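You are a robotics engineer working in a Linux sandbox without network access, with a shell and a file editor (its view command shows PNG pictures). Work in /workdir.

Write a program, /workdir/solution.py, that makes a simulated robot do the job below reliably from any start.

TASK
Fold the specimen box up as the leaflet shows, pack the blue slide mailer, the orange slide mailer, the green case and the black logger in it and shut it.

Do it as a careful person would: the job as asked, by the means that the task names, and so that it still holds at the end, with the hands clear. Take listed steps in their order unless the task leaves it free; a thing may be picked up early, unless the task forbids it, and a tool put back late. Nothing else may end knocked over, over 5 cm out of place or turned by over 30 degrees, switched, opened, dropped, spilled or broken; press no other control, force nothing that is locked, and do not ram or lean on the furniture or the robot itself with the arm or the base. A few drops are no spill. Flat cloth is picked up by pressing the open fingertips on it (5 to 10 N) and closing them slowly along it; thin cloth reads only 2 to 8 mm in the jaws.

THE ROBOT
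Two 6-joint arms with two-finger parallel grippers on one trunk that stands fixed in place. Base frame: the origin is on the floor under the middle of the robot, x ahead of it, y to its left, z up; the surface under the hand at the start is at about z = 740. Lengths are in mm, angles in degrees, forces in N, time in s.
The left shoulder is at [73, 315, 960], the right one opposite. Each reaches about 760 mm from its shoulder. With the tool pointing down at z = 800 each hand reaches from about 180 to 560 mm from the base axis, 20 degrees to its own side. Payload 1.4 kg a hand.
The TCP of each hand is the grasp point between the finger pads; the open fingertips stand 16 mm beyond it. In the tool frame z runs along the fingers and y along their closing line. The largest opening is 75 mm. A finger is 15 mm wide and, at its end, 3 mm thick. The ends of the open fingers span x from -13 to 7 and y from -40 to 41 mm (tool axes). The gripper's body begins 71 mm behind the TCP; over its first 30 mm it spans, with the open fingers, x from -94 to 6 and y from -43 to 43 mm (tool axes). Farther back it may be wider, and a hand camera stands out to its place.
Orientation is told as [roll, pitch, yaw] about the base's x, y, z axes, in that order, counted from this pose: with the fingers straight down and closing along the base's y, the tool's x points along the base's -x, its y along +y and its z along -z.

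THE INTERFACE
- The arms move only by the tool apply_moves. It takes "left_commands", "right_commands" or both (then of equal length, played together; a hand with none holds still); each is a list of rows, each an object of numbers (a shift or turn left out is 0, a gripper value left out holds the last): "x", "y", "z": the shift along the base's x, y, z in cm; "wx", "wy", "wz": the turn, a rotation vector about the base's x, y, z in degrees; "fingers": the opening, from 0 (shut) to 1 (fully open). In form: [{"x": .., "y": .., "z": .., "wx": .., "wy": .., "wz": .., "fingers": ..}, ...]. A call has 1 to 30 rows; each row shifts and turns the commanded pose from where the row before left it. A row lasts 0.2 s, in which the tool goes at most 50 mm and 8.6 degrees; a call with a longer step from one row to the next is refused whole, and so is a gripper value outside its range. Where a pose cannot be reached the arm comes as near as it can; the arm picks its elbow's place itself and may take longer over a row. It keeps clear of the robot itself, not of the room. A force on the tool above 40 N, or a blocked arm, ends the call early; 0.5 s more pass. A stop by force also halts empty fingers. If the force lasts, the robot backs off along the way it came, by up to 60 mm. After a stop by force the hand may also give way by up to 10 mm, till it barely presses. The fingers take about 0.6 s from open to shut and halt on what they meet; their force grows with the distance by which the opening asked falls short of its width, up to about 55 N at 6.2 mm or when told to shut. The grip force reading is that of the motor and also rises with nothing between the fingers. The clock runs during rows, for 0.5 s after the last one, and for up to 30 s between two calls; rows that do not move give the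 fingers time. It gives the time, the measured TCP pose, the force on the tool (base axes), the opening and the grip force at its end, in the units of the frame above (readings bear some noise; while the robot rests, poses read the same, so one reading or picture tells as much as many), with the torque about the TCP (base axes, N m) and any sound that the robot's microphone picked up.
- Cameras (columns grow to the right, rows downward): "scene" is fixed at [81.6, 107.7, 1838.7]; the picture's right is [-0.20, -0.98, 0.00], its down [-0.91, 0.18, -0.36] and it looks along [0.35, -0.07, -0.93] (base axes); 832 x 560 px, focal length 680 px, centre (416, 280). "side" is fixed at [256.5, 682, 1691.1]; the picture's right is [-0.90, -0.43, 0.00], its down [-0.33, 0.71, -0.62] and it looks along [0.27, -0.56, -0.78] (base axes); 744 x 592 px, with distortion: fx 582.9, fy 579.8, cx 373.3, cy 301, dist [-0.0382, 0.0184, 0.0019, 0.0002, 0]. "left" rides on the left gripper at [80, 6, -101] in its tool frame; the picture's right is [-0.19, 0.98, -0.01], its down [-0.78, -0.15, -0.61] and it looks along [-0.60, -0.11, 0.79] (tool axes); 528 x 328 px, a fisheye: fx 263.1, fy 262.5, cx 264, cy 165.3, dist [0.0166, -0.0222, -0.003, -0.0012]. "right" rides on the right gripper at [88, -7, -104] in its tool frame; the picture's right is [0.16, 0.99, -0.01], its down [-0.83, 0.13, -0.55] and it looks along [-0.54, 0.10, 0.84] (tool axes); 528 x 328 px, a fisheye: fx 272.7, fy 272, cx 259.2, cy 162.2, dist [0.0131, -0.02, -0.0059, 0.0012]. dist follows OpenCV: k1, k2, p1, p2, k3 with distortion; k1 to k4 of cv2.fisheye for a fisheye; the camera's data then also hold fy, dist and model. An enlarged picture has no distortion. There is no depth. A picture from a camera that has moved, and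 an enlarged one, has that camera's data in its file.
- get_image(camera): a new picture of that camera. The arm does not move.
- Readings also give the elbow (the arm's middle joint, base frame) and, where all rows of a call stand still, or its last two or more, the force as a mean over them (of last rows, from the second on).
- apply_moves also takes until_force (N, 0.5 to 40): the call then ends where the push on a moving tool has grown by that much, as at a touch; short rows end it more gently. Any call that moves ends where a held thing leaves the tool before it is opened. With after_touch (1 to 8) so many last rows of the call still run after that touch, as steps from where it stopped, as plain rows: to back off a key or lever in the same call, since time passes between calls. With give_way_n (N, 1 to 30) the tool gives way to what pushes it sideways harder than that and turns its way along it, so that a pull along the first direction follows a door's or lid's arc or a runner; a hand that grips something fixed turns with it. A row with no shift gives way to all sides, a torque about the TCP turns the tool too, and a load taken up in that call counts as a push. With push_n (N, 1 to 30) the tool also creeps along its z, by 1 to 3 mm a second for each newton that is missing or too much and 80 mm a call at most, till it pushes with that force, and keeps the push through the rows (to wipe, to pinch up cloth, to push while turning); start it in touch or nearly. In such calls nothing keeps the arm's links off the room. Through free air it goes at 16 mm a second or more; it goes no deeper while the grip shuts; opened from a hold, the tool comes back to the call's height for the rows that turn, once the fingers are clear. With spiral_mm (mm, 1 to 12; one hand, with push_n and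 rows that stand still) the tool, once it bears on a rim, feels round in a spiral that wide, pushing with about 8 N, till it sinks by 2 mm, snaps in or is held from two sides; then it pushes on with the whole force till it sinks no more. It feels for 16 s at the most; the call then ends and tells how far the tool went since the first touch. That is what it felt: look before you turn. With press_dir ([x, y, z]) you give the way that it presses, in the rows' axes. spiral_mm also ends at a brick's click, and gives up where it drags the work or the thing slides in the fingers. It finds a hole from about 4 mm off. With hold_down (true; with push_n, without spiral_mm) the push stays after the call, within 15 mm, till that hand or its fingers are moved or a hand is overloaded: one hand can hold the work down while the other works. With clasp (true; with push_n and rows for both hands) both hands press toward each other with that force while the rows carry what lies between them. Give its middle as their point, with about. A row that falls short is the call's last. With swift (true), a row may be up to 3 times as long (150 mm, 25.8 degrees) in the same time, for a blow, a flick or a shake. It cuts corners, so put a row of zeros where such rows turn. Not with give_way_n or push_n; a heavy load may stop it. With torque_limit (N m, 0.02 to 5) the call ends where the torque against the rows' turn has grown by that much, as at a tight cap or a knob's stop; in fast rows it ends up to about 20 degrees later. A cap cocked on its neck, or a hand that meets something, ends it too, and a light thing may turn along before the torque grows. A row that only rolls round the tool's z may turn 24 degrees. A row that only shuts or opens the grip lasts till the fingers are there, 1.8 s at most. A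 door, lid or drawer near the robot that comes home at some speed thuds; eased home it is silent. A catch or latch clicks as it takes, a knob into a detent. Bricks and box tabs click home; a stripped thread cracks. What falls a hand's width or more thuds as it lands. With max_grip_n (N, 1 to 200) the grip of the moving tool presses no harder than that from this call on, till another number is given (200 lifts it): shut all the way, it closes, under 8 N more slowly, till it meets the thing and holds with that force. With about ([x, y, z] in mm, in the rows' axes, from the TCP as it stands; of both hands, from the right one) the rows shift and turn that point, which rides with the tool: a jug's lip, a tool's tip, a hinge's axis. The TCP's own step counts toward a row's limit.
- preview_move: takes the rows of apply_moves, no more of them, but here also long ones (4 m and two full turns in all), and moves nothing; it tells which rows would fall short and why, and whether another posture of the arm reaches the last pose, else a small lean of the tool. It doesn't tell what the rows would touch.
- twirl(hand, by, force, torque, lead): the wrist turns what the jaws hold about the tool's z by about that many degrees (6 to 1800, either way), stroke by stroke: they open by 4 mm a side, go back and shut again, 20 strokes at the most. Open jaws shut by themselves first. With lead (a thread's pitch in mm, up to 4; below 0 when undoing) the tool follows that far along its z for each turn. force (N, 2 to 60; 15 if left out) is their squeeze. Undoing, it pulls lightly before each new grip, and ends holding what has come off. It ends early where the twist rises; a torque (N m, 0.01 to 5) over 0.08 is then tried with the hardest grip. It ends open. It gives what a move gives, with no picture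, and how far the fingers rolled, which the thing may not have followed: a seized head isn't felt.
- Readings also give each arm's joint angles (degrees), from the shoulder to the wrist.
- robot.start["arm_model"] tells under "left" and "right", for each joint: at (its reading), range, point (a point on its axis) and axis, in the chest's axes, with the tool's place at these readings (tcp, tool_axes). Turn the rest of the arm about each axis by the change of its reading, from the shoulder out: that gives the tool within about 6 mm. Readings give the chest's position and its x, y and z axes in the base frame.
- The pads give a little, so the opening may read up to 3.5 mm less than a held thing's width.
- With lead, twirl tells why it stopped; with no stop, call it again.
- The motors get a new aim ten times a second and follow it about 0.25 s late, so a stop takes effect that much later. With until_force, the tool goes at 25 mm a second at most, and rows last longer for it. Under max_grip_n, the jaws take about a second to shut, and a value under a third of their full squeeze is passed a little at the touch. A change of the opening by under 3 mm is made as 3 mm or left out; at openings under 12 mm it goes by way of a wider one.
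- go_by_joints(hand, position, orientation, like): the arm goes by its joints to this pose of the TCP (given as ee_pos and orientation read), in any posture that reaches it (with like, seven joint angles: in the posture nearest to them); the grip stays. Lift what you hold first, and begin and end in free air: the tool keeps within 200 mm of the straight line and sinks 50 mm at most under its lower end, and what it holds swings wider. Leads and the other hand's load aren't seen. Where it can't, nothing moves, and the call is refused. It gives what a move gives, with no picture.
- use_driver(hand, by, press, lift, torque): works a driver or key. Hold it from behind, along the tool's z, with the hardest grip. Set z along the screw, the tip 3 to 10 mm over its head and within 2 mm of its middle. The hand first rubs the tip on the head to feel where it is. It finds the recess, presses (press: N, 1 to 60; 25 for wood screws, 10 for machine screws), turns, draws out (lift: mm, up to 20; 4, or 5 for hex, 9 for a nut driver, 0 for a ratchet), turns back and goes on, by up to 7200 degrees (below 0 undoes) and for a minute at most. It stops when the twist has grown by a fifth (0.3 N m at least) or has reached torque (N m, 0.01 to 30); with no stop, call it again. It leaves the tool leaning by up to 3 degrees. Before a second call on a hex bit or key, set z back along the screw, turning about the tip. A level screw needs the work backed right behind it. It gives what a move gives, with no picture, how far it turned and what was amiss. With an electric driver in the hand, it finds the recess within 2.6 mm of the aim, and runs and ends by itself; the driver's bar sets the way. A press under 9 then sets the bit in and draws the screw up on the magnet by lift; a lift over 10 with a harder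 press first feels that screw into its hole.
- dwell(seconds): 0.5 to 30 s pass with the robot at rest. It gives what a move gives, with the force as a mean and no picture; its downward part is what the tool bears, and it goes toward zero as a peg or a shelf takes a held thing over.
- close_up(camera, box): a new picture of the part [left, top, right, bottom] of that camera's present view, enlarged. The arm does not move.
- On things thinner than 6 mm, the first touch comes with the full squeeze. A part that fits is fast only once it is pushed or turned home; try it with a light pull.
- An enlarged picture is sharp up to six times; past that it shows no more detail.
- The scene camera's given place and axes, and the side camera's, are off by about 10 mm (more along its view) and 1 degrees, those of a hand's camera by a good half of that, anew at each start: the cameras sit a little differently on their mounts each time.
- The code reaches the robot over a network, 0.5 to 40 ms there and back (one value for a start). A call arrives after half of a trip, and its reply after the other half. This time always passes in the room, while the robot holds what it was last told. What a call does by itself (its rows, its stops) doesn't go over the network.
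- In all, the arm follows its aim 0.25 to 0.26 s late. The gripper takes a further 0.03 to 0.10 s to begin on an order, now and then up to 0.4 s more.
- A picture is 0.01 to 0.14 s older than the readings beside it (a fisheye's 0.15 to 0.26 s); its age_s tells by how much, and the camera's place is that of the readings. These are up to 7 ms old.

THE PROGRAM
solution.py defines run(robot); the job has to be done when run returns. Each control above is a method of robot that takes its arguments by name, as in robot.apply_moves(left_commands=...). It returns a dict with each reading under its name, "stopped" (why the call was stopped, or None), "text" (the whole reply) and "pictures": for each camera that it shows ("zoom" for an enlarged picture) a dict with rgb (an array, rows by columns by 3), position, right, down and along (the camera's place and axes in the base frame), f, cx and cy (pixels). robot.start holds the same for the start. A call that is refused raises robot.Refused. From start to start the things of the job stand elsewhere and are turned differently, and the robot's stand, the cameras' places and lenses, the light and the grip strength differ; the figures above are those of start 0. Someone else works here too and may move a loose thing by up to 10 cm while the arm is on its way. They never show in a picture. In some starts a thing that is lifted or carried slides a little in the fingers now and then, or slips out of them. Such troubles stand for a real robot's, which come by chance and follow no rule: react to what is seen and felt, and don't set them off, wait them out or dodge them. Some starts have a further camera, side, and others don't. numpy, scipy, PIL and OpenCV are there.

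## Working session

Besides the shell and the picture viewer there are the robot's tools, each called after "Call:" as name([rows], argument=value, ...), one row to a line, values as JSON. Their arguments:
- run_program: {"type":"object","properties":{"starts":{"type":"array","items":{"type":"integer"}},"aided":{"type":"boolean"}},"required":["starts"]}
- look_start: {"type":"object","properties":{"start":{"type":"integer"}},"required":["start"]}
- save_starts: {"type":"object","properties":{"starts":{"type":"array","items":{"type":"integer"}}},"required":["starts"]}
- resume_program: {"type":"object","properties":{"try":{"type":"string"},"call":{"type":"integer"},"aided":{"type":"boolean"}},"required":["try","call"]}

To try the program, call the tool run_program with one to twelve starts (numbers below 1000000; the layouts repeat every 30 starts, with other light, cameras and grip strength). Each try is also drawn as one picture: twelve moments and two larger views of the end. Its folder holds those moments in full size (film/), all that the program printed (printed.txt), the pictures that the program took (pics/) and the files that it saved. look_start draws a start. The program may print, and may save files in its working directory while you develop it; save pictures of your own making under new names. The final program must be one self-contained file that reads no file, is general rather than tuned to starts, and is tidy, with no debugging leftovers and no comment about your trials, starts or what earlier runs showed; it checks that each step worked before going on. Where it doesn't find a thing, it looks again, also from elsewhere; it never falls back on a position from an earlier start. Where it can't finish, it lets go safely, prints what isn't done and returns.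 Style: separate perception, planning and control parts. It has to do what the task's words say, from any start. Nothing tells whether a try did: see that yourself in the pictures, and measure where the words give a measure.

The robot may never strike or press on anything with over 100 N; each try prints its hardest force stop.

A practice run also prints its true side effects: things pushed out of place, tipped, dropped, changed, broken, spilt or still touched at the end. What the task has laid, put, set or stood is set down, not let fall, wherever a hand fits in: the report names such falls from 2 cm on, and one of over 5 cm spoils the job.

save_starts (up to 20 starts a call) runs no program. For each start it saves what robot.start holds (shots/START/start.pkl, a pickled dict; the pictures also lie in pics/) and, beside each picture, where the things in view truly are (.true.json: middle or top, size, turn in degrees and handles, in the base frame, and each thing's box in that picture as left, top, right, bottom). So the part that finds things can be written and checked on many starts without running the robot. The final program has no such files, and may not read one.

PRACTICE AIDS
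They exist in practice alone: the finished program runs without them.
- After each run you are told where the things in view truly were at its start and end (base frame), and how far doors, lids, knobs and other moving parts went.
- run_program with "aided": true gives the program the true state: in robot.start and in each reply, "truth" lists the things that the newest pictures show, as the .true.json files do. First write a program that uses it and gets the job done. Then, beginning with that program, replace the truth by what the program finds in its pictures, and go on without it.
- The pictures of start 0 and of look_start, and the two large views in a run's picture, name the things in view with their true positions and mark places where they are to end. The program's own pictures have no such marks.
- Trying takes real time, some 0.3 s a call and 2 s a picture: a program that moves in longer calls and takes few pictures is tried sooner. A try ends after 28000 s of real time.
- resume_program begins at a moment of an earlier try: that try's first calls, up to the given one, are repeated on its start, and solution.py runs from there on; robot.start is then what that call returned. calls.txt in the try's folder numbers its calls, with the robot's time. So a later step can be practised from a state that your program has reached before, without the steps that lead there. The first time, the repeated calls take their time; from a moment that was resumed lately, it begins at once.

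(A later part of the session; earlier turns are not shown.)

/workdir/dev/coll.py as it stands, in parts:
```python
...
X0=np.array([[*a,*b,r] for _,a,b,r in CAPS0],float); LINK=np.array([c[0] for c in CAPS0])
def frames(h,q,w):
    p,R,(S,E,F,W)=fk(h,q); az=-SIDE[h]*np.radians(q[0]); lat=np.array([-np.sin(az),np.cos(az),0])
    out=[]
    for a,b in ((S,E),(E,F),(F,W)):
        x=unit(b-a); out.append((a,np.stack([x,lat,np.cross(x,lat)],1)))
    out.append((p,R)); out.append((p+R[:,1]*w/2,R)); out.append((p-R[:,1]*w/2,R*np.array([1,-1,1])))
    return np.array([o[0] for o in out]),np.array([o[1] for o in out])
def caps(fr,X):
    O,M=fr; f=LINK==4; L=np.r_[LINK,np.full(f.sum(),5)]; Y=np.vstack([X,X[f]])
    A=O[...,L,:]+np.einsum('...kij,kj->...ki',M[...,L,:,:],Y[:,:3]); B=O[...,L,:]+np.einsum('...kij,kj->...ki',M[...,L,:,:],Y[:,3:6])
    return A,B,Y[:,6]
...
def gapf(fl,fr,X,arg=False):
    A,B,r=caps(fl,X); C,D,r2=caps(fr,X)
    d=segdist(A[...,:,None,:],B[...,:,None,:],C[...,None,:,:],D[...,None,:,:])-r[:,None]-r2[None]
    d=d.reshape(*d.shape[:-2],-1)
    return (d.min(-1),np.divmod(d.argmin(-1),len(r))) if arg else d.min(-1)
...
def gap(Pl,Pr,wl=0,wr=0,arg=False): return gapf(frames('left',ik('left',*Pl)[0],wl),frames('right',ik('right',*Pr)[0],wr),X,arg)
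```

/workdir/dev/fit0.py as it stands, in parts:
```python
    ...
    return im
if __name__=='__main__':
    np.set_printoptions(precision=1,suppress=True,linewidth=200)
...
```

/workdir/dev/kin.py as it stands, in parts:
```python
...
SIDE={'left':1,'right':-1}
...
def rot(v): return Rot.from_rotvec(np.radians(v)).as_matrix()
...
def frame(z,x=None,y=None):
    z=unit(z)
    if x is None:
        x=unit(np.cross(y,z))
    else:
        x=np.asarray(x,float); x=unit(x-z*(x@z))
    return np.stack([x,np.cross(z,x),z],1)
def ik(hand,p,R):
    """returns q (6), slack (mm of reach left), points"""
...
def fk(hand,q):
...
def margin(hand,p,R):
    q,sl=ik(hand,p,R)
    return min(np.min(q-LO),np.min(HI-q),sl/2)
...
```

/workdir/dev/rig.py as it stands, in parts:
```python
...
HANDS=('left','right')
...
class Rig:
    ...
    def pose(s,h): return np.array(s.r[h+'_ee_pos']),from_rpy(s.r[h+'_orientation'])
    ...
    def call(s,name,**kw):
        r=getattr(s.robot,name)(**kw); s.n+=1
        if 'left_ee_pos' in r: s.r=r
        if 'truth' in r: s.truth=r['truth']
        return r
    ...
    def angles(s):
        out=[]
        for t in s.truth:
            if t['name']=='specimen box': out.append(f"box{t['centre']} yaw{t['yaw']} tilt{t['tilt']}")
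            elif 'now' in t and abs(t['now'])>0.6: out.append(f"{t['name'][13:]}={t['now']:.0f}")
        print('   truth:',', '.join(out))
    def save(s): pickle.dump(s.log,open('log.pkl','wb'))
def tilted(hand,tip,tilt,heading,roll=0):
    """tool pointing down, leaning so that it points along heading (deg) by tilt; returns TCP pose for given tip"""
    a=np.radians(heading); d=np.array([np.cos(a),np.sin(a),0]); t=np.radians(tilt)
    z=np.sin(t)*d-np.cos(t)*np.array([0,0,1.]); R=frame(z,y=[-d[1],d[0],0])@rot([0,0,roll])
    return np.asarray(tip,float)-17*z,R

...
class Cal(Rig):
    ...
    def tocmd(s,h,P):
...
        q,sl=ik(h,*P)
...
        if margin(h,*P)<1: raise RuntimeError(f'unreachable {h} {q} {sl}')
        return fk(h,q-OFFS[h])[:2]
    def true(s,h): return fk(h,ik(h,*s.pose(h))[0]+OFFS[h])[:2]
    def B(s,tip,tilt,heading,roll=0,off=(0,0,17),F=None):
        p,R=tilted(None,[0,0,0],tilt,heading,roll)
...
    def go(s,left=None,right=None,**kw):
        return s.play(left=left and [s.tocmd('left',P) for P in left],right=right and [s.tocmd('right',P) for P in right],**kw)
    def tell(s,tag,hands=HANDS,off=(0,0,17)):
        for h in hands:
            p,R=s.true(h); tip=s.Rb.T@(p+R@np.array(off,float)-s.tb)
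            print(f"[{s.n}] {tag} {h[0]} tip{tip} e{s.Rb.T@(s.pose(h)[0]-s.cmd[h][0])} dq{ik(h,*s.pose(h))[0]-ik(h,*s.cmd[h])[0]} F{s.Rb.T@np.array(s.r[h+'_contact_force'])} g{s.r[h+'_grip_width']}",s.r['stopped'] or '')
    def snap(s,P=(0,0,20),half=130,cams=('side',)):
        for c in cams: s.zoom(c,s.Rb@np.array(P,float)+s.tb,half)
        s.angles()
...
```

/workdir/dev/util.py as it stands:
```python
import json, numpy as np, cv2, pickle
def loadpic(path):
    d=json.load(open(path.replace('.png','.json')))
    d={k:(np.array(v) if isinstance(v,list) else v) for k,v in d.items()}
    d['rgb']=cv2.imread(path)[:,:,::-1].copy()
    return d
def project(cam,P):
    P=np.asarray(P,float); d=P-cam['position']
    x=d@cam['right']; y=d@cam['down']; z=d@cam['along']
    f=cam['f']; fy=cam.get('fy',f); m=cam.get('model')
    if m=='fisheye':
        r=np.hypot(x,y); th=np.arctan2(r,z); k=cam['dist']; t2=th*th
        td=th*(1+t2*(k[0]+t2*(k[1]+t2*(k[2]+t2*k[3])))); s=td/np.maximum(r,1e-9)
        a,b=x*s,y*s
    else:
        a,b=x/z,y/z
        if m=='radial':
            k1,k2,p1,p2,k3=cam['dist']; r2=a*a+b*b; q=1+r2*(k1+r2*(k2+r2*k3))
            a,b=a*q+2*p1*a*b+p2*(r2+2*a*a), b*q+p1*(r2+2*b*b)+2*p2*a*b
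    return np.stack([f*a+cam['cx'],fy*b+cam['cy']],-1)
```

```bash
cd /workdir/dev; cat > fitcoll.py <<'EOF'
from coll import *
import pickle,re,collections
from scipy.optimize import least_squares
np.set_printoptions(precision=0,suppress=True,linewidth=200)
o=pickle.load(open('/workdir/runs/011_start0/coll.pkl','rb')); FL=[];FR=[]; c=collections.Counter()
for w,L,P,t in o:
    m=re.findall(r'\(row (\d+): ([^;]*);',t); c[(m[0][1],min(int(m[0][0]),2)) if m else None]+=1
    if m and 'other' in m[0][1] and int(m[0][0])>1:
        k=int(m[0][0])-1.5; FL.append(frames('left',ik('left',*L)[0],75*w)); FR.append(frames('right',ik('right',P[0]+[0,3*k,0],P[1])[0],75*w))
print(c)
fl=tuple(np.array([f[i] for f in FL]) for i in (0,1)); fr=tuple(np.array([f[i] for f in FR]) for i in (0,1))
d=gapf(fl,fr,X0); print(len(d),np.percentile(d,[1,10,50,90,99]))
r=least_squares(lambda x: np.r_[gapf(fl,fr,X0+x.reshape(X0.shape)),0.25*x],np.zeros(X0.size),loss='soft_l1',f_scale=3,max_nfev=40)
X=X0+r.x.reshape(X0.shape); d,(a,b)=gapf(fl,fr,X,True); print(np.percentile(d,[0,1,10,50,90,99,100])); print(np.c_[LINK,X]); print(np.bincount(np.r_[a,b]))
np.save('caps.npy',X)
EOF
python3 fitcoll.py
```

```text
Counter({None: 549, ('the arm would meet the other arm', 2): 530, ("the arm would meet the robot's body", 1): 17, ('the arm would meet the other arm', 1): 3, ("the arm would meet the robot's body", 2): 1})
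530 [-37. -26. -14.  -4.   5.]
[-15.  -9.  -5.   0.   5.  10.  17.]
[[   0.    0.    7.    3.  263.   12.  -10.   38.]
 [   1.    2.  -31.   29.   15.   -0.   55.   66.]
 [   1.   32.  -17.   57.  246.    6.  -19.   31.]
 [   2.   17.   -9.    3.    5.   10.   13.   37.]
 [   2.   75.   -2.   38.   82.    1.   75.   28.]
 [   2.   33.    1.   40.   53.    1.   74.   26.]
 [   3.  -51.    1. -171.  -37.   -0. -111.   26.]
 [   3.  -93.   34.  -78.   -2.   20.  -74.    6.]
 [   3.  -96.  -27.  -84.   -0.  -28.  -80.    4.]
 [   3.  -12.    9. -107.   85.   -3. -112.    4.]
 [   3.   90.    0. -128.   96.    2. -122.    4.]
 [   4.   11.    3.   13.   -0.   12.  -64.    1.]
 [   4.    1.  -15.   12.  -49.   11.  -47.    0.]
 [   4.  -90.   25.  -55.    4.   14.  -71.    1.]]
[  7   9  18  56 446  93  73  81  63  43  45  11  11  38   8  17  41]
```

```bash
cd /workdir; rm dev/caps.npy
cat >> dev/kin.py <<'EOF'
KP=np.array([80,80,80,10,10,10.])
def jac(hand,q,off=(0,0,17)):
    f=lambda q:(lambda p,R,_:p+R@np.array(off,float))(*fk(hand,q))
    p0=f(q); return np.stack([(f(q+0.01*np.eye(6)[i])-p0)/np.radians(0.01)/1000 for i in range(6)],1)
def dq_force(hand,q,F,off=(0,0,17)): return np.degrees(jac(hand,q,off).T@np.asarray(F,float)/KP)
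EOF
python3 - <<'EOF'
s=open('/workdir/dev/kin.py').read()
i=s.index("if __name__"); j=s.index("KP=np")
open('/workdir/dev/kin.py','w').write(s[:i]+s[j:])
s=open('/workdir/dev/rig.py').read()
s=s.replace("""        q,sl=ik(h,*P)
        if margin(h,*P)<1""","""        F=P[2] if len(P)>2 else None; P=P[:2]
        q,sl=ik(h,*P)
        if F is not None: q=q+dq_force(h,q,F)
        if margin(h,*P)<1""")
s=s.replace("""roll=0,off=(0,0,17)):
        p,R=tilted(None""","""roll=0,off=(0,0,17),F=None):
        p,R=tilted(None""")
s=s.replace("""+s.tb,s.Rb@R
""","""+s.tb,s.Rb@R,None if F is None else s.Rb@np.array(F,float)
""")
s+='''    def sync(s):
        b=[t for t in s.truth if t['name']=='specimen box'][0]; s.tb=np.array([*b['centre'][:2],s.tb[2]])
        d={t['name'][13:]:t for t in s.truth}
        ax=[np.array(d[k]['axis'])*sg for k,sg in (('front wall',-1),('back wall',1)) if k in d]
        s.Rb=rot([0,0,b['yaw']])
'''
open('/workdir/dev/rig.py','w').write(s)
EOF
cat > solution.py <<'EOF'
import sys; sys.path.insert(0,'/workdir/dev')
from rig import *
from coll import gap
def run(robot):
    g=Cal(robot); B=g.B
    L=lambda u,z,F=None: B([u,50,z],35,-60,F=F)
    Rr=lambda u,z: B([u,-45,z],40,50,-90)
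    g.go(left=[L(10,80),L(10,10)],right=[Rr(-220,80)],fl=0,fr=0,hold=1); g.tell('above')
    g.go(left=[L(10,2,[0,0,-8])],hold=1); g.tell('press',['left']); g.angles()
    g.go(left=[L(-25,2,[-3,0,-8])],mm=10,hold=2); g.tell('drag',['left']); g.angles()
    g.sync()
    g.go(left=[L(10,2,[0,0,-14])],hold=1); g.tell('hold',['left']); g.angles()
    g.go(right=[Rr(-170,30),Rr(-170,-15),Rr(-130,-15)],hold=1); g.tell('under',['right']); g.snap([-100,0,0],110)
    def arc(a,r=36): t=np.radians(a); return Rr(-91.5-r*np.cos(t)-4*np.sin(t),r*np.sin(t)-4*np.cos(t))
    prev=0
    for top in (20,35,60,90,120):
        for a in range(prev,top+1,10):
            print('gap',gap(g.pose('left'),g.tocmd('right',arc(a))).round(),end=' ')
            g.go(right=[arc(a)],mm=8,hold=1); g.tell(f'a{a}',['right']); g.angles()
        if top>=90: g.snap([-100,0,0],110)
        prev=max(top-60,0)
        g.go(right=[arc(a) for a in range(top,prev-21,-10)],mm=8,hold=1); g.tell('back',['right']); g.angles()
    g.go(right=[Rr(-200,80)]); g.snap([-100,0,0],110)
    for k in range(3): g.call('dwell',seconds=10); g.angles()
EOF
```

```text
(no output)
```

Call:
run_program(starts=[0], aided=true)

```text
start 0: the program crashed; ended at 4 s after 1 calls; force stops 0; side effects: none; picture: runs/012_start0/film.png
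truly, at the start (base frame, mm): specimen box middle [473.0, -13.0, 741.0], turned -7.0 degrees; blue slide mailer middle [622.0, -324.0, 748.0], turned -24.0 degrees; specimen box inside top [473.0, -11.0, 743.0], turned -7.0 degrees; orange slide mailer middle [668.0, 454.0, 748.0], turned -146.0 degrees; green case middle [535.0, 404.0, 749.0], turned 144.0 degrees; black logger middle [449.0, 414.0, 748.0], turned -19.0 degrees; specimen box inner wall middle [453.0, -176.0, 741.0], turned to -0.0 degrees (shut 90.0, open 0.0); specimen box wall top middle [456.0, -148.0, 741.0], turned to -0.0 degrees (shut 90.0, open 0.0); specimen box left front ear middle [344.0, -105.0, 741.0], turned to -0.0 degrees (shut 90.0, open 0.0); specimen box front wall middle [460.0, -119.0, 741.0], turned to -0.0 degrees (shut 90.0, open 0.0); specimen box right front ear middle [576.0, -133.0, 741.0], turned to -0.0 degrees (shut 90.0, open 0.0)
truly, at the end (base frame, mm): specimen box middle [473.0, -13.0, 741.0], turned -7.0 degrees; blue slide mailer middle [622.0, -324.0, 748.0], turned -24.0 degrees; specimen box inside top [473.0, -11.0, 743.0], turned -7.0 degrees; orange slide mailer middle [668.0, 454.0, 748.0], turned -146.0 degrees; green case middle [535.0, 404.0, 749.0], turned 144.0 degrees; black logger middle [449.0, 414.0, 748.0], turned -19.0 degrees; specimen box back wall middle [485.0, 94.0, 741.0], turned to -0.0 degrees (shut 90.0, open 0.0); specimen box lid middle [498.0, 195.0, 741.0], turned to 0.0 degrees (shut 90.0, open 0.0); specimen box left back ear middle [369.0, 107.0, 741.0], turned to 0.0 degrees (shut 90.0, open 0.0); specimen box left front ear middle [344.0, -105.0, 741.0], turned to -0.0 degrees (shut 90.0, open 0.0); specimen box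 left lid wing middle [392.0, 211.0, 741.0], turned to 0.0 degrees (shut 90.0, open 0.0); specimen box left side middle [356.0, 1.0, 741.0], turned to 0.0 degrees (shut 90.0, open 0.0); specimen box right back ear middle [601.0, 80.0, 741.0], turned to 0.0 degrees (shut 90.0, open 0.0); specimen box right lid wing middle [604.0, 186.0, 741.0], turned to 0.0 degrees (shut 90.0, open 0.0); specimen box lid flap middle [509.0, 292.0, 741.0], turned to 0.0 degrees (shut 90.0, open 0.0); specimen box right side middle [589.0, -26.0, 741.0], turned to 0.0 degrees (shut 90.0, open 0.0)
truly, parts that move: specimen box inner wall turns from 90 (shut) to 0 (open) degrees: -0 at the start, -0 to -0 on the way, -0 at the end; specimen box wall top turns from 90 (shut) to 0 (open) degrees: -0 at the start, -0 to -0 on the way, -0 at the end; specimen box left front ear turns from 90 (shut) to 0 (open) degrees: -0 at the start, -0 to -0 on the way, -0 at the end; specimen box front wall turns from 90 (shut) to 0 (open) degrees: -0 at the start, -0 to -0 on the way, -0 at the end; specimen box right front ear turns from 90 (shut) to 0 (open) degrees: -0 at the start, -0 to -0 on the way, -0 at the end; specimen box back wall turns from 90 (shut) to 0 (open) degrees: -0 at the start, -0 to -0 on the way, -0 at the end; specimen box lid turns from 90 (shut) to 0 (open) degrees: 0 at the start, 0 to 0 on the way, 0 at the end; specimen box left back ear turns from 90 (shut) to 0 (open) degrees: 0 at the start, 0 to 0 on the way, 0 at the end
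Traceback (most recent call last):
  File "solution.py", line 8, in run
    g.go(left=[L(10,80),L(10,10)],right=[Rr(-220,80)],fl=0,fr=0,hold=1); g.tell('above')
    ~~~~^^^^^^^^^^^^^^^^^^^^^^^^^^^^^^^^^^^^^^^^^^^^^^^^^^^^^^^^^^^^^^^
  File "/workdir/dev/rig.py", line 86, in go
    return s.play(left=left and [s.tocmd('left',P) for P in left],right=right and [s.tocmd('right',P) for P in right],**kw)
           ~~~~~~^^^^^^^^^^^^^^^^^^^^^^^^^^^^^^^^^^^^^^^^^^^^^^^^^^^^^^^^^^^^^^^^^^^^^^^^^^^^^^^^^^^^^^^^^^^^^^^^^^^^^^^^^^
  File "/workdir/dev/rig.py", line 42, in play
    if 'out of reach' in r['text']: raise RuntimeError([l for l in r['text'].split('\n') if 'out of reach' in l])
                                    ^^^^^^^^^^^^^^^^^^^^^^^^^^^^^^^^^^^^^^^^^^^^^^^^^^^^^^^^^^^^^^^^^^^^^^^^^^^^^
RuntimeError: ["right hand out of reach, approached as far as the arm can: row 18 (row 18: the arm would meet the robot's body; short by 11.0 mm and 4.0 degrees)"]
```

```bash
cd /workdir; cat $(ls -d runs/* | tail -1)/out.txt | sed 's/ dq\[[^]]*\]//' | tr '\n' '@' | sed 's/@   truth://g' | tr '@' '\n'; dev/m 012 3 500
```

```text
Traceback (most recent call last):
  File "/workdir/dev/mont.py", line 8, in <module>
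    H=max(i.shape[0] for i in ims)
ValueError: max() iterable argument is empty
```

```bash
cd /workdir; python3 - <<'EOF'
import sys; sys.path.insert(0,'dev')
from util import *
out=[]
for s,c in ((21,'scene'),(8,'scene'),(10,'scene'),(7,'scene')):
    cam=loadpic(f'shots/{s}/pics/000_{c}.png'); S=0.55
    Y,X=np.meshgrid(np.arange(600,-600,-1/S),np.arange(400,-300,-1/S))
    px=project(cam,np.stack([X,Y,X*0+872],-1)).astype(np.float32)
    im=cv2.remap(cam['rgb'],px[...,0],px[...,1],cv2.INTER_LINEAR); im=(255*(im/255.)**0.55).astype(np.uint8)
    for a in range(-300,400,100): cv2.line(im,(0,int((400-a)*S)),(2000,int((400-a)*S)),(0,255,0) if a else (255,0,0),1)
    for a in range(-600,600,100): cv2.line(im,(int((600-a)*S),0),(int((600-a)*S),2000),(0,255,0) if a else (255,0,0),1)
    out.append(im)
cv2.imwrite('pics/m.png',np.vstack([np.hstack(out[:2]),np.hstack(out[2:])])[...,::-1])
EOF
```

```text
(no output)
```

View /workdir/pics/m.png

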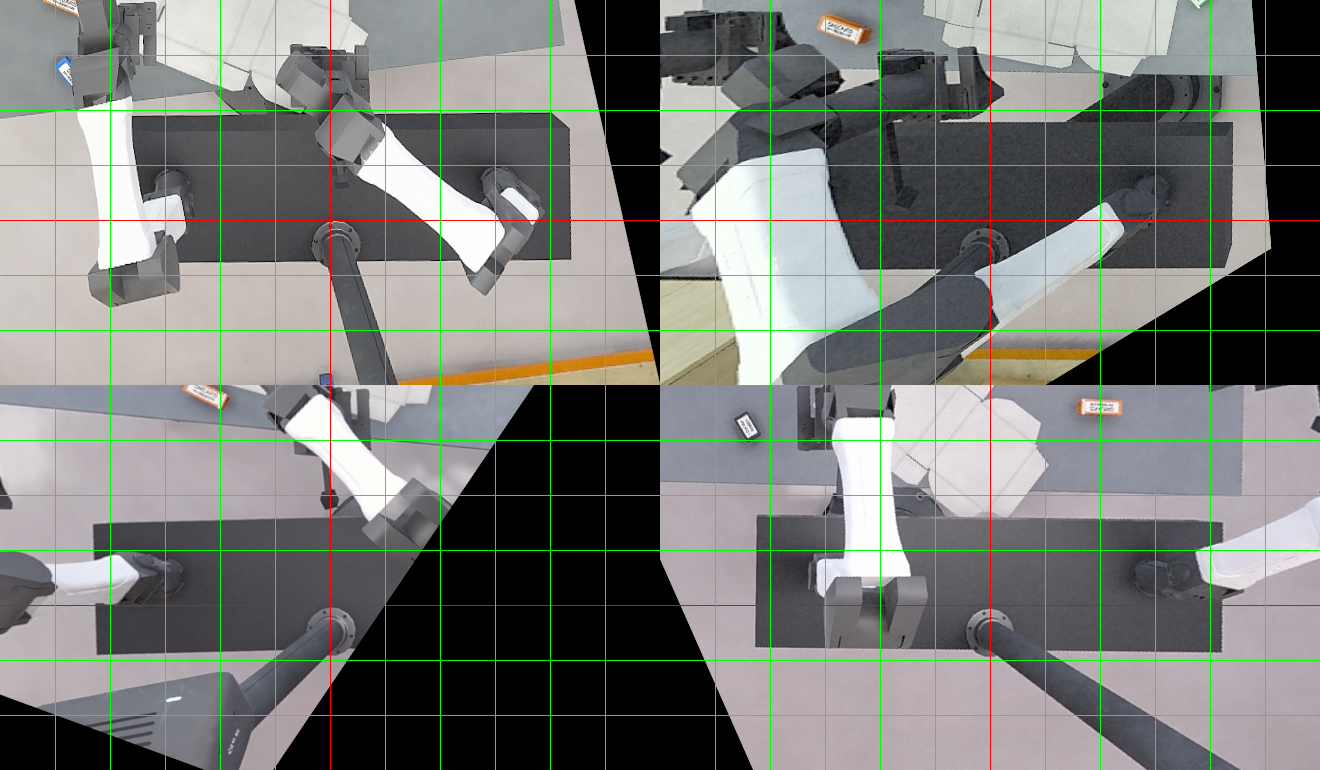

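```bash
cd /workdir
cat >> dev/coll.py <<'EOF'
def bodygap(h,P,w=0):
    A,B,r=caps(frames(h,ik(h,*P[:2])[0],w),X); t=np.linspace(0,1,5)[:,None,None]; Q=(A+(B-A)*t)[:,2:]
    d=np.maximum(np.abs(Q-[40,0,853])-[122,427,42],0); return (np.linalg.norm(d,axis=-1)-r[2:]).min()
EOF
cd dev; python3 - <<'EOF'
from coll import *
from rig import *
import pickle
o=pickle.load(open('/workdir/runs/010_start0/coll.pkl','rb'))
a=[];b=[]
for w,P,k,t in o:
    for h in HANDS:
        Q=(P[h][0]+[0,SIDE[h]*(k-26),0],P[h][1]); g=bodygap(h,Q,75*w)
        l=[x for x in t.split('\n') if x.startswith(h)]
        if not l: a.append(g)
        elif ', 29' in l[0] and 'body' in l[0]: b.append((round(g),*ik(h,*Q)[0][2:].round()))
print(np.percentile(a,[0,.2,1,5])); print(np.array(sorted(b))[::-1][:14], len(b))
g=Cal.__new__(Cal); g.tb=g.tb+[-35,4,0]
for tilt in (20,30,40,50):
  for hd in (50,70,90):
    for roll in (-90,-45,0):
      P=g.B([-170,-45,-15],tilt,hd,roll)[:2]; Q=g.B([-70,-45,35],tilt,hd,roll)[:2]; L=g.B([10,50,0],35,-60)[:2]
      print(tilt,hd,roll,round(margin('right',*P)),round(bodygap('right',P)),round(gap(L,Q)),end=' | ')
    print()
EOF
```

```text
[-28.6 -22.  -14.1   9.5]
[[ 11. 148. -32. 115.  34.]
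 [  3.  94.  50. 143.  92.]
 [  0.  80.  12. 137.  15.]
 [ -5. 144. -26. 133.  44.]
 [ -6. 117.  15. 140. -54.]
 [ -7. 151. -24. 126.  44.]
 [ -7. 149. -16. 105.  92.]
 [ -7. 126.  26.  98. -46.]
 [ -7. 102.  43. 141.  58.]
 [ -8. 122.  15.  98. -69.]
 [ -8. 113.   9. 126.   9.]
 [ -8.  92.  23. 142.  17.]
 [ -9. 161. -50.  75.  70.]
 [ -9. 145. -17. 116.  46.]] 122
20 50 -90 37 -12 51 | 20 50 -45 43 25 33 | 20 50 0 44 -18 9 | 
20 70 -90 24 -13 64 | 20 70 -45 40 16 47 | 20 70 0 44 19 10 | 
20 90 -90 0 -4 65 | 20 90 -45 39 7 52 | 20 90 0 46 52 12 | 
30 50 -90 28 -28 78 | 30 50 -45 33 1 51 | 30 50 0 33 -1 29 | 
30 70 -90 23 -12 79 | 30 70 -45 29 8 63 | 30 70 0 33 19 27 | 
30 90 -90 -1 -1 77 | 30 90 -45 30 5 66 | 30 90 0 37 50 28 | 
40 50 -90 21 -36 94 | 40 50 -45 24 -21 69 | 40 50 0 23 8 49 | 
40 70 -90 15 -24 94 | 40 70 -45 20 -1 78 | 40 70 0 24 25 46 | 
40 90 -90 -2 -3 90 | 40 90 -45 22 3 79 | 40 90 0 28 45 45 | 
50 50 -90 16 -36 97 | 50 50 -45 17 -33 87 | 50 50 0 16 -13 68 | 
50 70 -90 3 -36 97 | 50 70 -45 13 -15 92 | 50 70 0 16 -5 64 | 
50 90 -90 -1 -32 97 | 50 90 -45 16 -7 93 | 50 90 0 22 21 61 | 
```

```bash
cd /workdir; sed -i 's/B(\[u,-45,z\],40,50,-90)/B([u,-35,z],38,68,0)/; s/Rr(-220,80)\]/Rr(-190,80)]/; s/Rr(-170,30),Rr(-170,-15),Rr(-130,-15)/Rr(-160,30),Rr(-160,-15),Rr(-133,-15)/; s/Rr(-200,80)/Rr(-170,80)/' solution.py
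```

```text
(no output)
```

Call:
run_program(starts=[0], aided=true)

```text
start 0: the program ran to its end; ended at 89 s after 52 calls; force stops 0; side effects: referral is still touched; picture: runs/013_start0/film.png
truly, at the start (base frame, mm): specimen box middle [473.0, -13.0, 741.0], turned -7.0 degrees; blue slide mailer middle [622.0, -324.0, 748.0], turned -24.0 degrees; specimen box inside top [473.0, -11.0, 743.0], turned -7.0 degrees; orange slide mailer middle [668.0, 454.0, 748.0], turned -146.0 degrees; green case middle [535.0, 404.0, 749.0], turned 144.0 degrees; black logger middle [449.0, 414.0, 748.0], turned -19.0 degrees; specimen box inner wall middle [453.0, -176.0, 741.0], turned to -0.0 degrees (shut 90.0, open 0.0); specimen box wall top middle [456.0, -148.0, 741.0], turned to -0.0 degrees (shut 90.0, open 0.0); specimen box left front ear middle [344.0, -105.0, 741.0], turned to -0.0 degrees (shut 90.0, open 0.0); specimen box front wall middle [460.0, -119.0, 741.0], turned to -0.0 degrees (shut 90.0, open 0.0); specimen box right front ear middle [576.0, -133.0, 741.0], turned to -0.0 degrees (shut 90.0, open 0.0)
truly, at the end (base frame, mm): specimen box middle [457.0, -14.0, 741.0], turned -7.0 degrees; blue slide mailer middle [622.0, -324.0, 748.0], turned -24.0 degrees; specimen box inside top [457.0, -12.0, 743.0], turned -7.0 degrees; orange slide mailer middle [668.0, 454.0, 748.0], turned -146.0 degrees; green case middle [535.0, 404.0, 749.0], turned 144.0 degrees; black logger middle [449.0, 414.0, 748.0], turned -19.0 degrees; specimen box back wall middle [470.0, 93.0, 741.0], turned to 0.0 degrees (shut 90.0, open 0.0); specimen box left side middle [340.0, 0.0, 741.0], turned to 0.0 degrees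 (shut 90.0, open 0.0); specimen box left back ear middle [353.0, 106.0, 741.0], turned to 0.2 degrees (shut 90.0, open 0.0); specimen box left front ear middle [328.0, -106.0, 742.0], turned to 0.4 degrees (shut 90.0, open 0.0); specimen box right back ear middle [586.0, 78.0, 741.0], turned to 0.0 degrees (shut 90.0, open 0.0); specimen box right side middle [573.0, -28.0, 741.0], turned to 0.0 degrees (shut 90.0, open 0.0); specimen box lid middle [482.0, 194.0, 741.0], turned to -0.0 degrees (shut 90.0, open 0.0); specimen box front wall middle [444.0, -120.0, 741.0], turned to -0.0 degrees (shut 90.0, open 0.0); specimen box left lid wing middle [376.0, 210.0, 741.0], turned to 0.0 degrees (shut 90.0, open 0.0); specimen box right lid wing middle [588.0, 184.0, 741.0], turned to 0.0 degrees (shut 90.0, open 0.0)
truly, parts that move: specimen box inner wall turns from 90 (shut) to 0 (open) degrees: -0 at the start, -0 to -0 on the way, -0 at the end; specimen box wall top turns from 90 (shut) to 0 (open) degrees: -0 at the start, -0 to -0 on the way, 0 at the end; specimen box left front ear turns from 90 (shut) to 0 (open) degrees: -0 at the start, -0 to 0.4 on the way, 0.4 at the end; specimen box front wall turns from 90 (shut) to 0 (open) degrees: -0 at the start, -0 to -0 on the way, -0 at the end; specimen box right front ear turns from 90 (shut) to 0 (open) degrees: -0 at the start, -0 to -0 on the way, -0 at the end; specimen box back wall turns from 90 (shut) to 0 (open) degrees: -0 at the start, -0 to -0 on the way, 0 at the end; specimen box right back ear turns from 90 (shut) to 0 (open) degrees: 0 at the start, 0 to 0 on the way, 0 at the end; specimen box right side turns from 90 (shut) to 0 (open) degrees: 0 at the start, 0 to 0 on the way, 0 at the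 end
```

```bash
cd /workdir; cat > dev/o <<'EOF'
#!/bin/bash
cat $(ls -d /workdir/runs/${1:-}* | tail -1)/out.txt | sed 's/ dq\[[^]]*\]//' | tr '\n' '@' | sed 's/@   truth://g' | tr '@' '\n' | sed 's/  */ /g; s/\.0\b//g'
EOF
chmod +x dev/o; dev/o; dev/m 013 4 450
```

```text
[1] above l tip[10.9 49.3 13.9] e[ 0.8 -0.7 4. ] F[0.4 0.3 0.9] g0 
[1] above r tip[-192.4 -36.7 80.1] e[-2.4 -1.7 0.1] F[ 0.3 -0.9 0.5] g0 
[2] press l tip[ 2.1 54.1 2.8] e[ 26.9 -13.4 35.3] F[-1.1 0.1 9.3] g0 box[473, -13, 741] yaw-7 tilt0
[3] drag l tip[-21. 52.1 1.8] e[ 63.4 -17. 36.4] F[1.6 0.4 7.5] g0 box[455, -13, 741] yaw-7 tilt0
[4] hold l tip[-0.3 55. 1.5] e[ 51.2 -26.8 53. ] F[-2.1 1.8 15.5] g0 box[455, -13, 741] yaw-7 tilt0
[5] under r tip[-145.4 -38.9 -15.9] e[-12. -3.8 -0.7] F[-3.2 -1.1 2.6] g0 box[456, -13, 741] yaw-7 tilt0
gap 78 [7] a0 r tip[-145.2 -39.5 -12.5] e[-17. -4.2 -8. ] F[-3.2 0.3 -0.5] g0 box[456, -13, 741] yaw-7 tilt0, left side=3
gap 78 [8] a10 r tip[-143.5 -39.4 -5.8] e[-15.2 -4.2 -7.7] F[-0.2 -0.4 -1.2] g0 box[456, -13, 741] yaw-7 tilt0, left side=3
gap 78 [9] a20 r tip[-140.7 -39.1 2.1] e[-13.5 -3.9 -6.1] F[-1.3 -0.3 0.1] g0 box[456, -13, 741] yaw-7 tilt0
[10] back r tip[-144.7 -34.6 -12.7] e[-19.8 0.2 3.8] F[-4.7 -1.9 5.3] g0 box[456, -13, 741] yaw-7 tilt0
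gap 78 [11] a0 r tip[-144. -35.3 -8.5] e[-15.6 -0.4 -4.1] F[-1.6 0.4 -1.6] g0 box[456, -13, 741] yaw-7 tilt0, left side=3
gap 78 [12] a10 r tip[-142.7 -36.9 -2.4] e[-14.3 -1.9 -4.3] F[-0.9 3. -1.9] g0 box[456, -13, 741] yaw-7 tilt0, left side=3
gap 78 [13] a20 r tip[-135.4 -35.7 7. ] e[-8.3 -0.8 -1.5] F[-0.1 0.6 -1.1] g0 box[456, -13, 741] yaw-7 tilt0
gap 77 [14] a30 r tip[-130.9 -35.3 13.5] e[-6. -0.4 -1. ] F[-0.3 0.6 -0.1] g0 box[456, -13, 741] yaw-7 tilt0
[15] back r tip[-128.4 -34.9 3.1] e[-3.1 -0.1 16.5] F[ -6.5 -10.3 22.4] g0 box[456, -13, 741] yaw-7 tilt0
gap 78 [16] a0 r tip[-128.5 -34.6 4.2] e[-0.9 0.3 8.3] F[-3.1 -4.3 11.7] g0 box[456, -13, 741] yaw-7 tilt0
gap 78 [17] a10 r tip[-128.4 -34.6 4.7] e[-0.6 0.2 2.4] F[-1.2 -0. 4.1] g0 box[456, -13, 741] yaw-7 tilt0
gap 78 [18] a20 r tip[-130.2 -36.9 6.1] e[-3.3 -1.9 -2.5] F[-0.1 0.4 0.7] g0 box[456, -13, 741] yaw-7 tilt0
gap 77 [19] a30 r tip[-128.8 -36.9 12.4] e[-4. -2. -2.1] F[ 0. -0.2 -0.8] g0 box[456, -13, 741] yaw-7 tilt0
gap 76 [20] a40 r tip[-126. -36.7 17.9] e[-4.3 -1.7 -2.2] F[ 0.2 -0.2 -0.6] g0 box[456, -13, 741] yaw-7 tilt0
gap 74 [21] a50 r tip[-121.8 -36.5 23.2] e[-4. -1.4 -1.8] F[ 0. -1.2 -0.8] g0 box[456, -13, 741] yaw-7 tilt0
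gap 72 [22] a60 r tip[-116.5 -36.9 27.2] e[-3.5 -1.8 -1.9] F[0.6 0.2 0.2] g0 box[456, -13, 741] yaw-7 tilt0
[23] back r tip[-127.9 -33.9 3.4] e[-3.8 0.7 19.6] F[ -6.5 -11.7 25. ] g0 box[456, -13, 741] yaw-7 tilt0
gap 78 [24] a0 r tip[-128. -34.3 4.1] e[-0.4 0.4 8.1] F[-2. -4.7 11.7] g0 box[456, -13, 741] yaw-7 tilt0
gap 78 [25] a10 r tip[-128. -33.8 4.8] e[-0.3 0.9 2.4] F[-0. 0.3 3.4] g0 box[456, -13, 741] yaw-7 tilt0
gap 78 [26] a20 r tip[-130.6 -37.5 6. ] e[-3.8 -2.5 -2.5] F[ 1. -0.3 -1.1] g0 box[456, -14, 741] yaw-7 tilt0
gap 77 [27] a30 r tip[-128.8 -36.2 13.1] e[-4. -1.2 -1.4] F[-0.8 -0.2 -0.2] g0 box[456, -14, 741] yaw-7 tilt0
gap 76 [28] a40 r tip[-126.7 -36.1 17.8] e[-5. -1.1 -2.3] F[-0.6 -0.4 -1.1] g0 box[457, -14, 741] yaw-7 tilt0
gap 74 [29] a50 r tip[-121. -35.4 23.5] e[-3.2 -0.4 -1.5] F[ 0.2 1.7 -0.1] g0 box[457, -14, 741] yaw-7 tilt0
gap 72 [30] a60 r tip[-116.6 -37.9 26.3] e[-3.7 -2.8 -2.8] F[ 0.8 -0. 0. ] g0 box[457, -14, 741] yaw-7 tilt0
gap 69 [31] a70 r tip[-111.4 -37.4 30. ] e[-3.8 -2.3 -2.4] F[-0.5 -0.1 0. ] g0 box[457, -14, 741] yaw-7 tilt0
gap 66 [32] a80 r tip[-105.1 -37.2 33.6] e[-3.4 -2.1 -1.2] F[-0. 0.2 -0.9] g0 box[457, -14, 741] yaw-7 tilt0
gap 61 [33] a90 r tip[-97.9 -35.9 37.5] e[-2.5 -0.9 1.5] F[0.5 0.9 0. ] g0 box[457, -14, 741] yaw-7 tilt0 box[457, -14, 741] yaw-7 tilt0
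[35] back r tip[-128.8 -35. 4.7] e[-1.1 -0.1 2.4] F[-0.5 0.2 1.3] g0 box[457, -14, 741] yaw-7 tilt0
gap 77 [36] a30 r tip[-128.3 -37. 12.3] e[-3.5 -2. -2.2] F[-1.4 -1.2 0.1] g0 box[457, -14, 741] yaw-7 tilt0
gap 76 [37] a40 r tip[-126.4 -35.8 18.2] e[-4.7 -0.7 -1.9] F[-0.3 -0.7 -0.5] g0 box[457, -14, 741] yaw-7 tilt0
gap 74 [38] a50 r tip[-121.6 -37.2 22.8] e[-3.9 -2.1 -2.2] F[-0.9 -0.3 -0.3] g0 box[457, -14, 741] yaw-7 tilt0
gap 72 [39] a60 r tip[-116.7 -37.1 27.1] e[-3.8 -2. -2. ] F[-0.6 1. 0.1] g0 box[457, -14, 741] yaw-7 tilt0
gap 69 [40] a70 r tip[-110.5 -36.4 30.7] e[-2.9 -1.3 -1.8] F[-0.8 0.6 -0.4] g0 box[457, -14, 741] yaw-7 tilt0
gap 66 [41] a80 r tip[-104.5 -37.2 33.5] e[-2.9 -2.1 -1.3] F[-0.4 -1.1 -0.6] g0 box[457, -14, 741] yaw-7 tilt0
gap 61 [42] a90 r tip[-96.5 -35.4 38.3] e[-1.2 -0.4 2.3] F[-0.4 0.5 -0.5] g0 box[457, -14, 741] yaw-7 tilt0
gap 57 [43] a100 r tip[-90.7 -36.4 37.9] e[-1.6 -1.4 1.7] F[-0.3 0.2 0.2] g0 box[457, -14, 741] yaw-7 tilt0
gap 52 [44] a110 r tip[-85. -35.7 36.4] e[-2.2 -0.7 1.2] F[-0.9 -0. 0.2] g0 box[457, -14, 741] yaw-7 tilt0
gap 47 [45] a120 r tip[-78.6 -35.5 35.1] e[-1.7 -0.5 1.8] F[-0.1 -0.6 0.2] g0 box[457, -14, 741] yaw-7 tilt0 box[457, -14, 741] yaw-7 tilt0
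[47] back r tip[-122.7 -35.1 22.3] e[-1. -0.2 2.2] F[-0.1 0.2 1.3] g0 box[457, -14, 741] yaw-7 tilt0 box[457, -14, 741] yaw-7 tilt0 box[457, -14, 741] yaw-7 tilt0 box[457, -14, 741] yaw-7 tilt0 box[457, -14, 741] yaw-7 tilt0
```

```bash
cd /workdir
python3 - <<'EOF'
s=open('/workdir/dev/rig.py').read()
s=s.replace("None if F is None else s.Rb@np.array(F,float)","None if F is None else s.Rb@np.array(F,float),off")
s=s.replace("F=P[2] if len(P)>2 else None; P=P[:2]","F=P[2] if len(P)>2 else None; off=P[3] if len(P)>3 else (0,0,17); P=P[:2]").replace("dq_force(h,q,F)","dq_force(h,q,F,off)")
open('/workdir/dev/rig.py','w').write(s)
EOF
cat > solution.py <<'EOF'
import sys,time; sys.path.insert(0,'/workdir/dev')
from rig import *
def run(robot):
    g=Cal(robot); B=g.B; t0=time.time()
    L=lambda z,F=None: B([0,10,z],30,-65,F=F)
    R=tilted(0,[0,0,0],12,88,90)[1]; off=(0,37.5*(-1 if R[2,1]>0 else 1),17); print(off)
    Rr=lambda v,z,F=None,tilt=12: B([0,v,z],tilt,88,90,off,F)
    g.go(left=[L(80),L(15)],right=[Rr(-200,80),Rr(-200,15)],fl=0,fr=1,hold=1)
    g.go(left=[L(-4)],right=[Rr(-200,-7)],hold=1); g.tell('down',['left']); g.tell('down',['right'],off)
    g.go(left=[L(1,[0,-1,-18])],hold=1); g.tell('hold',['left']); g.angles(); g.sync()
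    g.go(right=[Rr(-189,-4,[0,6,0])],mm=8,hold=1); g.tell('press',['right'],off); g.angles()
    g.snap([0,-140,0],110)
    for v,z in ((-189,8),(-187,18),(-184,28),(-178,38),(-170,47),(-160,55),(-148,62),(-135,66),(-120,68),(-100,68),(-80,64),(-60,55)):
        a=np.arctan2(z,-81-v)*0.7; n=5 if z<50 else 3
        g.go(right=[Rr(v,z,[0,n*np.cos(a),-n*np.sin(a)+1])],mm=10,hold=0); g.tell(f'{v},{z}',['right'],off); g.angles()
    g.snap([0,-140,0],110)
    g.go(right=[Rr(-200,100)]); g.snap([0,-140,0],110)
    for k in range(2): g.call('dwell',seconds=10); g.angles()
    print(time.time()-t0)
EOF
```

```text
(no output)
```

Call:
run_program(starts=[0], aided=true)

```text
start 0: the program crashed; ended at 21 s after 17 calls; force stops 0; side effects: referral is still touched; picture: runs/014_start0/film.png
truly, at the start (base frame, mm): specimen box middle [473.0, -13.0, 741.0], turned -7.0 degrees; blue slide mailer middle [622.0, -324.0, 748.0], turned -24.0 degrees; specimen box inside top [473.0, -11.0, 743.0], turned -7.0 degrees; orange slide mailer middle [668.0, 454.0, 748.0], turned -146.0 degrees; green case middle [535.0, 404.0, 749.0], turned 144.0 degrees; black logger middle [449.0, 414.0, 748.0], turned -19.0 degrees; specimen box inner wall middle [453.0, -176.0, 741.0], turned to -0.0 degrees (shut 90.0, open 0.0); specimen box wall top middle [456.0, -148.0, 741.0], turned to -0.0 degrees (shut 90.0, open 0.0); specimen box left front ear middle [344.0, -105.0, 741.0], turned to -0.0 degrees (shut 90.0, open 0.0); specimen box front wall middle [460.0, -119.0, 741.0], turned to -0.0 degrees (shut 90.0, open 0.0); specimen box right front ear middle [576.0, -133.0, 741.0], turned to -0.0 degrees (shut 90.0, open 0.0)
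truly, at the end (base frame, mm): specimen box middle [473.0, -13.0, 741.0], turned -7.0 degrees; blue slide mailer middle [622.0, -324.0, 748.0], turned -24.0 degrees; specimen box inside top [473.0, -11.0, 743.0], turned -7.0 degrees; orange slide mailer middle [668.0, 454.0, 748.0], turned -146.0 degrees; green case middle [535.0, 404.0, 749.0], turned 144.0 degrees; black logger middle [449.0, 414.0, 748.0], turned -19.0 degrees; specimen box back wall middle [486.0, 94.0, 741.0], turned to 0.0 degrees (shut 90.0, open 0.0); specimen box front wall middle [460.0, -119.0, 741.0], turned to 0.1 degrees (shut 90.0, open 0.0); specimen box wall top middle [457.0, -148.0, 741.0], turned to -0.2 degrees (shut 90.0, open 0.0); specimen box left side middle [356.0, 1.0, 741.0], turned to 0.0 degrees (shut 90.0, open 0.0); specimen box right side middle [589.0, -26.0, 741.0], turned to 0.0 degrees (shut 90.0, open 0.0); specimen box inner wall middle [453.0, -176.0, 741.0], turned to 0.0 degrees (shut 90.0, open 0.0); specimen box left back ear middle [369.0, 107.0, 741.0], turned to 0.0 degrees (shut 90.0, open 0.0); specimen box right back ear middle [602.0, 80.0, 741.0], turned to 0.0 degrees (shut 90.0, open 0.0); specimen box right front ear middle [576.0, -133.0, 741.0], turned to 0.0 degrees (shut 90.0, open 0.0); specimen box left front ear middle [344.0, -105.0, 741.0], turned to 0.0 degrees (shut 90.0, open 0.0)
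truly, parts that move: specimen box inner wall turns from 90 (shut) to 0 (open) degrees: -0 at the start, -0 to 5.4 on the way, 0 at the end; specimen box wall top turns from 90 (shut) to 0 (open) degrees: -0 at the start, -0.2 to 6.1 on the way, -0.2 at the end; specimen box left front ear turns from 90 (shut) to 0 (open) degrees: -0 at the start, -0 to -0 on the way, 0 at the end; specimen box front wall turns from 90 (shut) to 0 (open) degrees: -0 at the start, -0 to 9.1 on the way, 0.1 at the end; specimen box right front ear turns from 90 (shut) to 0 (open) degrees: -0 at the start, -0 to -0 on the way, 0 at the end; specimen box back wall turns from 90 (shut) to 0 (open) degrees: -0 at the start, -0 to -0 on the way, 0 at the end; specimen box left side turns from 90 (shut) to 0 (open) degrees: 0 at the start, 0 to 0 on the way, 0 at the end; specimen box right side turns from 90 (shut) to 0 (open) degrees: 0 at the start, 0 to 0 on the way, 0 at the end
Traceback (most recent call last):
  File "solution.py", line 15, in run
    g.go(right=[Rr(v,z,[0,n*np.cos(a),-n*np.sin(a)+1])],mm=10,hold=0); g.tell(f'{v},{z}',['right'],off); g.angles()
    ~~~~^^^^^^^^^^^^^^^^^^^^^^^^^^^^^^^^^^^^^^^^^^^^^^^^^^^^^^^^^^^^^
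  File "/workdir/dev/rig.py", line 86, in go
    return s.play(left=left and [s.tocmd('left',P) for P in left],right=right and [s.tocmd('right',P) for P in right],**kw)
           ~~~~~~^^^^^^^^^^^^^^^^^^^^^^^^^^^^^^^^^^^^^^^^^^^^^^^^^^^^^^^^^^^^^^^^^^^^^^^^^^^^^^^^^^^^^^^^^^^^^^^^^^^^^^^^^^
  File "/workdir/dev/rig.py", line 42, in play
    if 'out of reach' in r['text']: raise RuntimeError([l for l in r['text'].split('\n') if 'out of reach' in l])
                                    ^^^^^^^^^^^^^^^^^^^^^^^^^^^^^^^^^^^^^^^^^^^^^^^^^^^^^^^^^^^^^^^^^^^^^^^^^^^^^
RuntimeError: ['right hand out of reach, approached as far as the arm can: row 1 (row 1: the arm would meet the other arm; short by 6.0 mm and 0.0 degrees)']
```

```bash
cd /workdir; dev/o; dev/m 014 3 600
```

```text
(0, -37.5, 17)
[2] down l tip[2.1 9.6 4.5] e[ 2. -0.3 8.5] F[ 0.6 -0.5 1.2] g0 
[2] down r tip[ 1.3 -201.4 -3.7] e[ 1.1 -1.2 3. ] F[-0.2 -0.6 6.8] g74.8 
[3] hold l tip[-1.5 12.2 1.6] e[ 68.6 -34.7 66.3] F[ 0.1 1.3 19.3] g0 box[473, -13, 741] yaw-7 tilt0
[4] press r tip[ 1. -184.8 -3.1] e[ -3.2 -28.8 -7.6] F[ 0.4 -5.7 0.8] g75 box[473, -13, 741] yaw-7 tilt0 box[473, -13, 741] yaw-7 tilt0
[6] -189,8 r tip[ 0.8 -185.2 2.9] e[ -3.3 -23.8 -14.1] F[-0.7 -4.2 -0.6] g75 box[473, -13, 741] yaw-7 tilt0, wall top=1, front wall=2
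[7] -187,18 r tip[ 1.1 -183.9 13.2] e[ -2.8 -24.3 -12.9] F[-0.3 -3.8 -1.1] g75 box[473, -13, 741] yaw-7 tilt0, inner wall=3, wall top=3, front wall=6
[8] -184,28 r tip[ 1. -181.5 23.8] e[ -2.2 -24.2 -11.6] F[-2.6 -4. 0.4] g75 box[473, -13, 741] yaw-7 tilt0, inner wall=5, wall top=6, front wall=9
[9] -178,38 r tip[ -5. -162.3 33.9] e[ -8. -11.5 -9. ] F[-0.8 0.1 -0.1] g75 box[473, -13, 741] yaw-7 tilt0
[10] -170,47 r tip[ 3.1 -147.7 46.4] e[-0. -5. -3.5] F[-0.1 -0.2 -0.9] g75 box[473, -13, 741] yaw-7 tilt0
[11] -160,55 r tip[ 0.1 -145.9 54. ] e[-1.8 -2.2 -2.6] F[-1.3 -0.5 -1.2] g75 box[473, -13, 741] yaw-7 tilt0
[12] -148,62 r tip[ 1. -131.9 62.7] e[-0.8 0.3 0.2] F[-1.2 0.8 -0.2] g75 box[473, -13, 741] yaw-7 tilt0
[13] -135,66 r tip[ 1.7 -120.9 66.5] e[ 0.1 -0.6 0.7] F[-3. -1.4 -0.2] g75 box[473, -13, 741] yaw-7 tilt0
[14] -120,68 r tip[ 0.9 -110.4 67.8] e[-0.4 -3.7 1. ] F[-1. -1.1 0.5] g74.8 box[473, -13, 741] yaw-7 tilt0
[15] -100,68 r tip[ -0.2 -110.9 72. ] e[ -0.6 -20.3 4.9] F[-1.6 -7.4 5.2] g74.4 box[473, -13, 741] yaw-7 tilt0
[16] -80,64 r tip[ -1.4 -110.9 76.2] e[ -0.9 -35.8 13.3] F[ -2.5 -10.3 7.1] g74.2 box[473, -13, 741] yaw-7 tilt0
```

```bash
cd /workdir
cat >> dev/rig.py <<'EOF'
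    def Z(s,tip,tilt,heading,y,off=(0,0,17),F=None):
        """tool z from tilt/heading, tool y as near as possible to y (box axes)"""
        z=tilted(0,[0,0,0],tilt,heading)[1][:,2]; R=frame(z,y=y)
        return s.Rb@(np.asarray(tip,float)-R@np.array(off,float))+s.tb,s.Rb@R,None if F is None else s.Rb@np.array(F,float),off
EOF
cat > solution.py <<'EOF'
import sys,time; sys.path.insert(0,'/workdir/dev')
from rig import *
from coll import gap,bodygap
def run(robot):
    g=Cal(robot); B=g.B; t0=time.time()
    L=lambda u,z,F=None: B([u,50,z],35,-60,F=F)
    z=tilted(0,[0,0,0],42,55)[1][:,2]; y=-np.cross(z,[0,1,0]); y*=np.sign(y[2]); y=-y
    off=(0,37.5,17)
    Rr=lambda u,w,F=None: g.Z([u,-30,w],42,55,y,off,F)
    g.go(left=[L(10,80),L(10,10)],right=[Rr(-165,80)],fl=0,fr=1,hold=1)
    g.go(left=[L(10,-3)]);g.go(left=[L(10,2,[0,0,-8])],hold=1); g.tell('press',['left']); g.angles()
    g.go(left=[L(-10,2,[-3,0,-8])],mm=10,hold=2); g.tell('drag',['left']); g.angles()
    g.sync()
    g.go(left=[L(10,2,[0,0,-16])],hold=1); g.tell('hold',['left']); g.angles()
    g.go(right=[Rr(-156,30),Rr(-156,-15),Rr(-134,-15)],hold=1); g.tell('under',['right'],off); g.snap([-100,0,0],110)
    def arc(a,r=34): t=np.radians(a); return Rr(-91.5-r*np.cos(t),r*np.sin(t),[2*np.sin(t),0,2*np.cos(t)])
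    prev=0
    for top in (20,40,70,100,130):
        for a in range(prev,top+1,10):
            g.go(right=[arc(a)],mm=8); g.tell(f'a{a}',['right'],off); g.angles()
        if top>=100: g.snap([-100,0,0],110)
        prev=max(top-60,0)
        g.go(right=[arc(a,42) for a in range(top,prev-21,-10)],mm=12,hold=1); g.tell('back',['right'],off); g.angles()
    g.go(right=[Rr(-165,80)]); g.snap([-100,0,0],110)
    for k in range(3): g.call('dwell',seconds=10); g.angles()
    print(time.time()-t0)
if __name__=='__main__':
    g=Cal.__new__(Cal); g.tb=g.tb+[-20,2,0]
    z=tilted(0,[0,0,0],42,55)[1][:,2]; y=-np.cross(z,[0,1,0]); y*=np.sign(y[2]); y=-y
    for u,w in ((-165,80),(-156,-15),(-70,30)):
        P=g.Z([u,-30,w],42,55,y,(0,37.5,17))[:2]; print(ik('right',*P),bodygap('right',P,75),gap(g.B([10,50,0],35,-60)[:2],P,0,75))
EOF
python3 solution.py
```

```text
(array([ 52.4,   5.5, 141.2,  -8.6,  92.9, -40.1]), np.float64(287.4086358076835)) 55.531464553544225 79.31837311731091
(array([ 50.9,  28.4, 144.7, -35.1,  91.8, -41.3]), np.float64(301.6434861312689)) 34.0613024465827 88.0533954816846
(array([ 38.5,  25.1, 130.2, -16.9,  83.5, -50.5]), np.float64(244.31206513627313)) 120.50778118791499 24.372503003670396
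```

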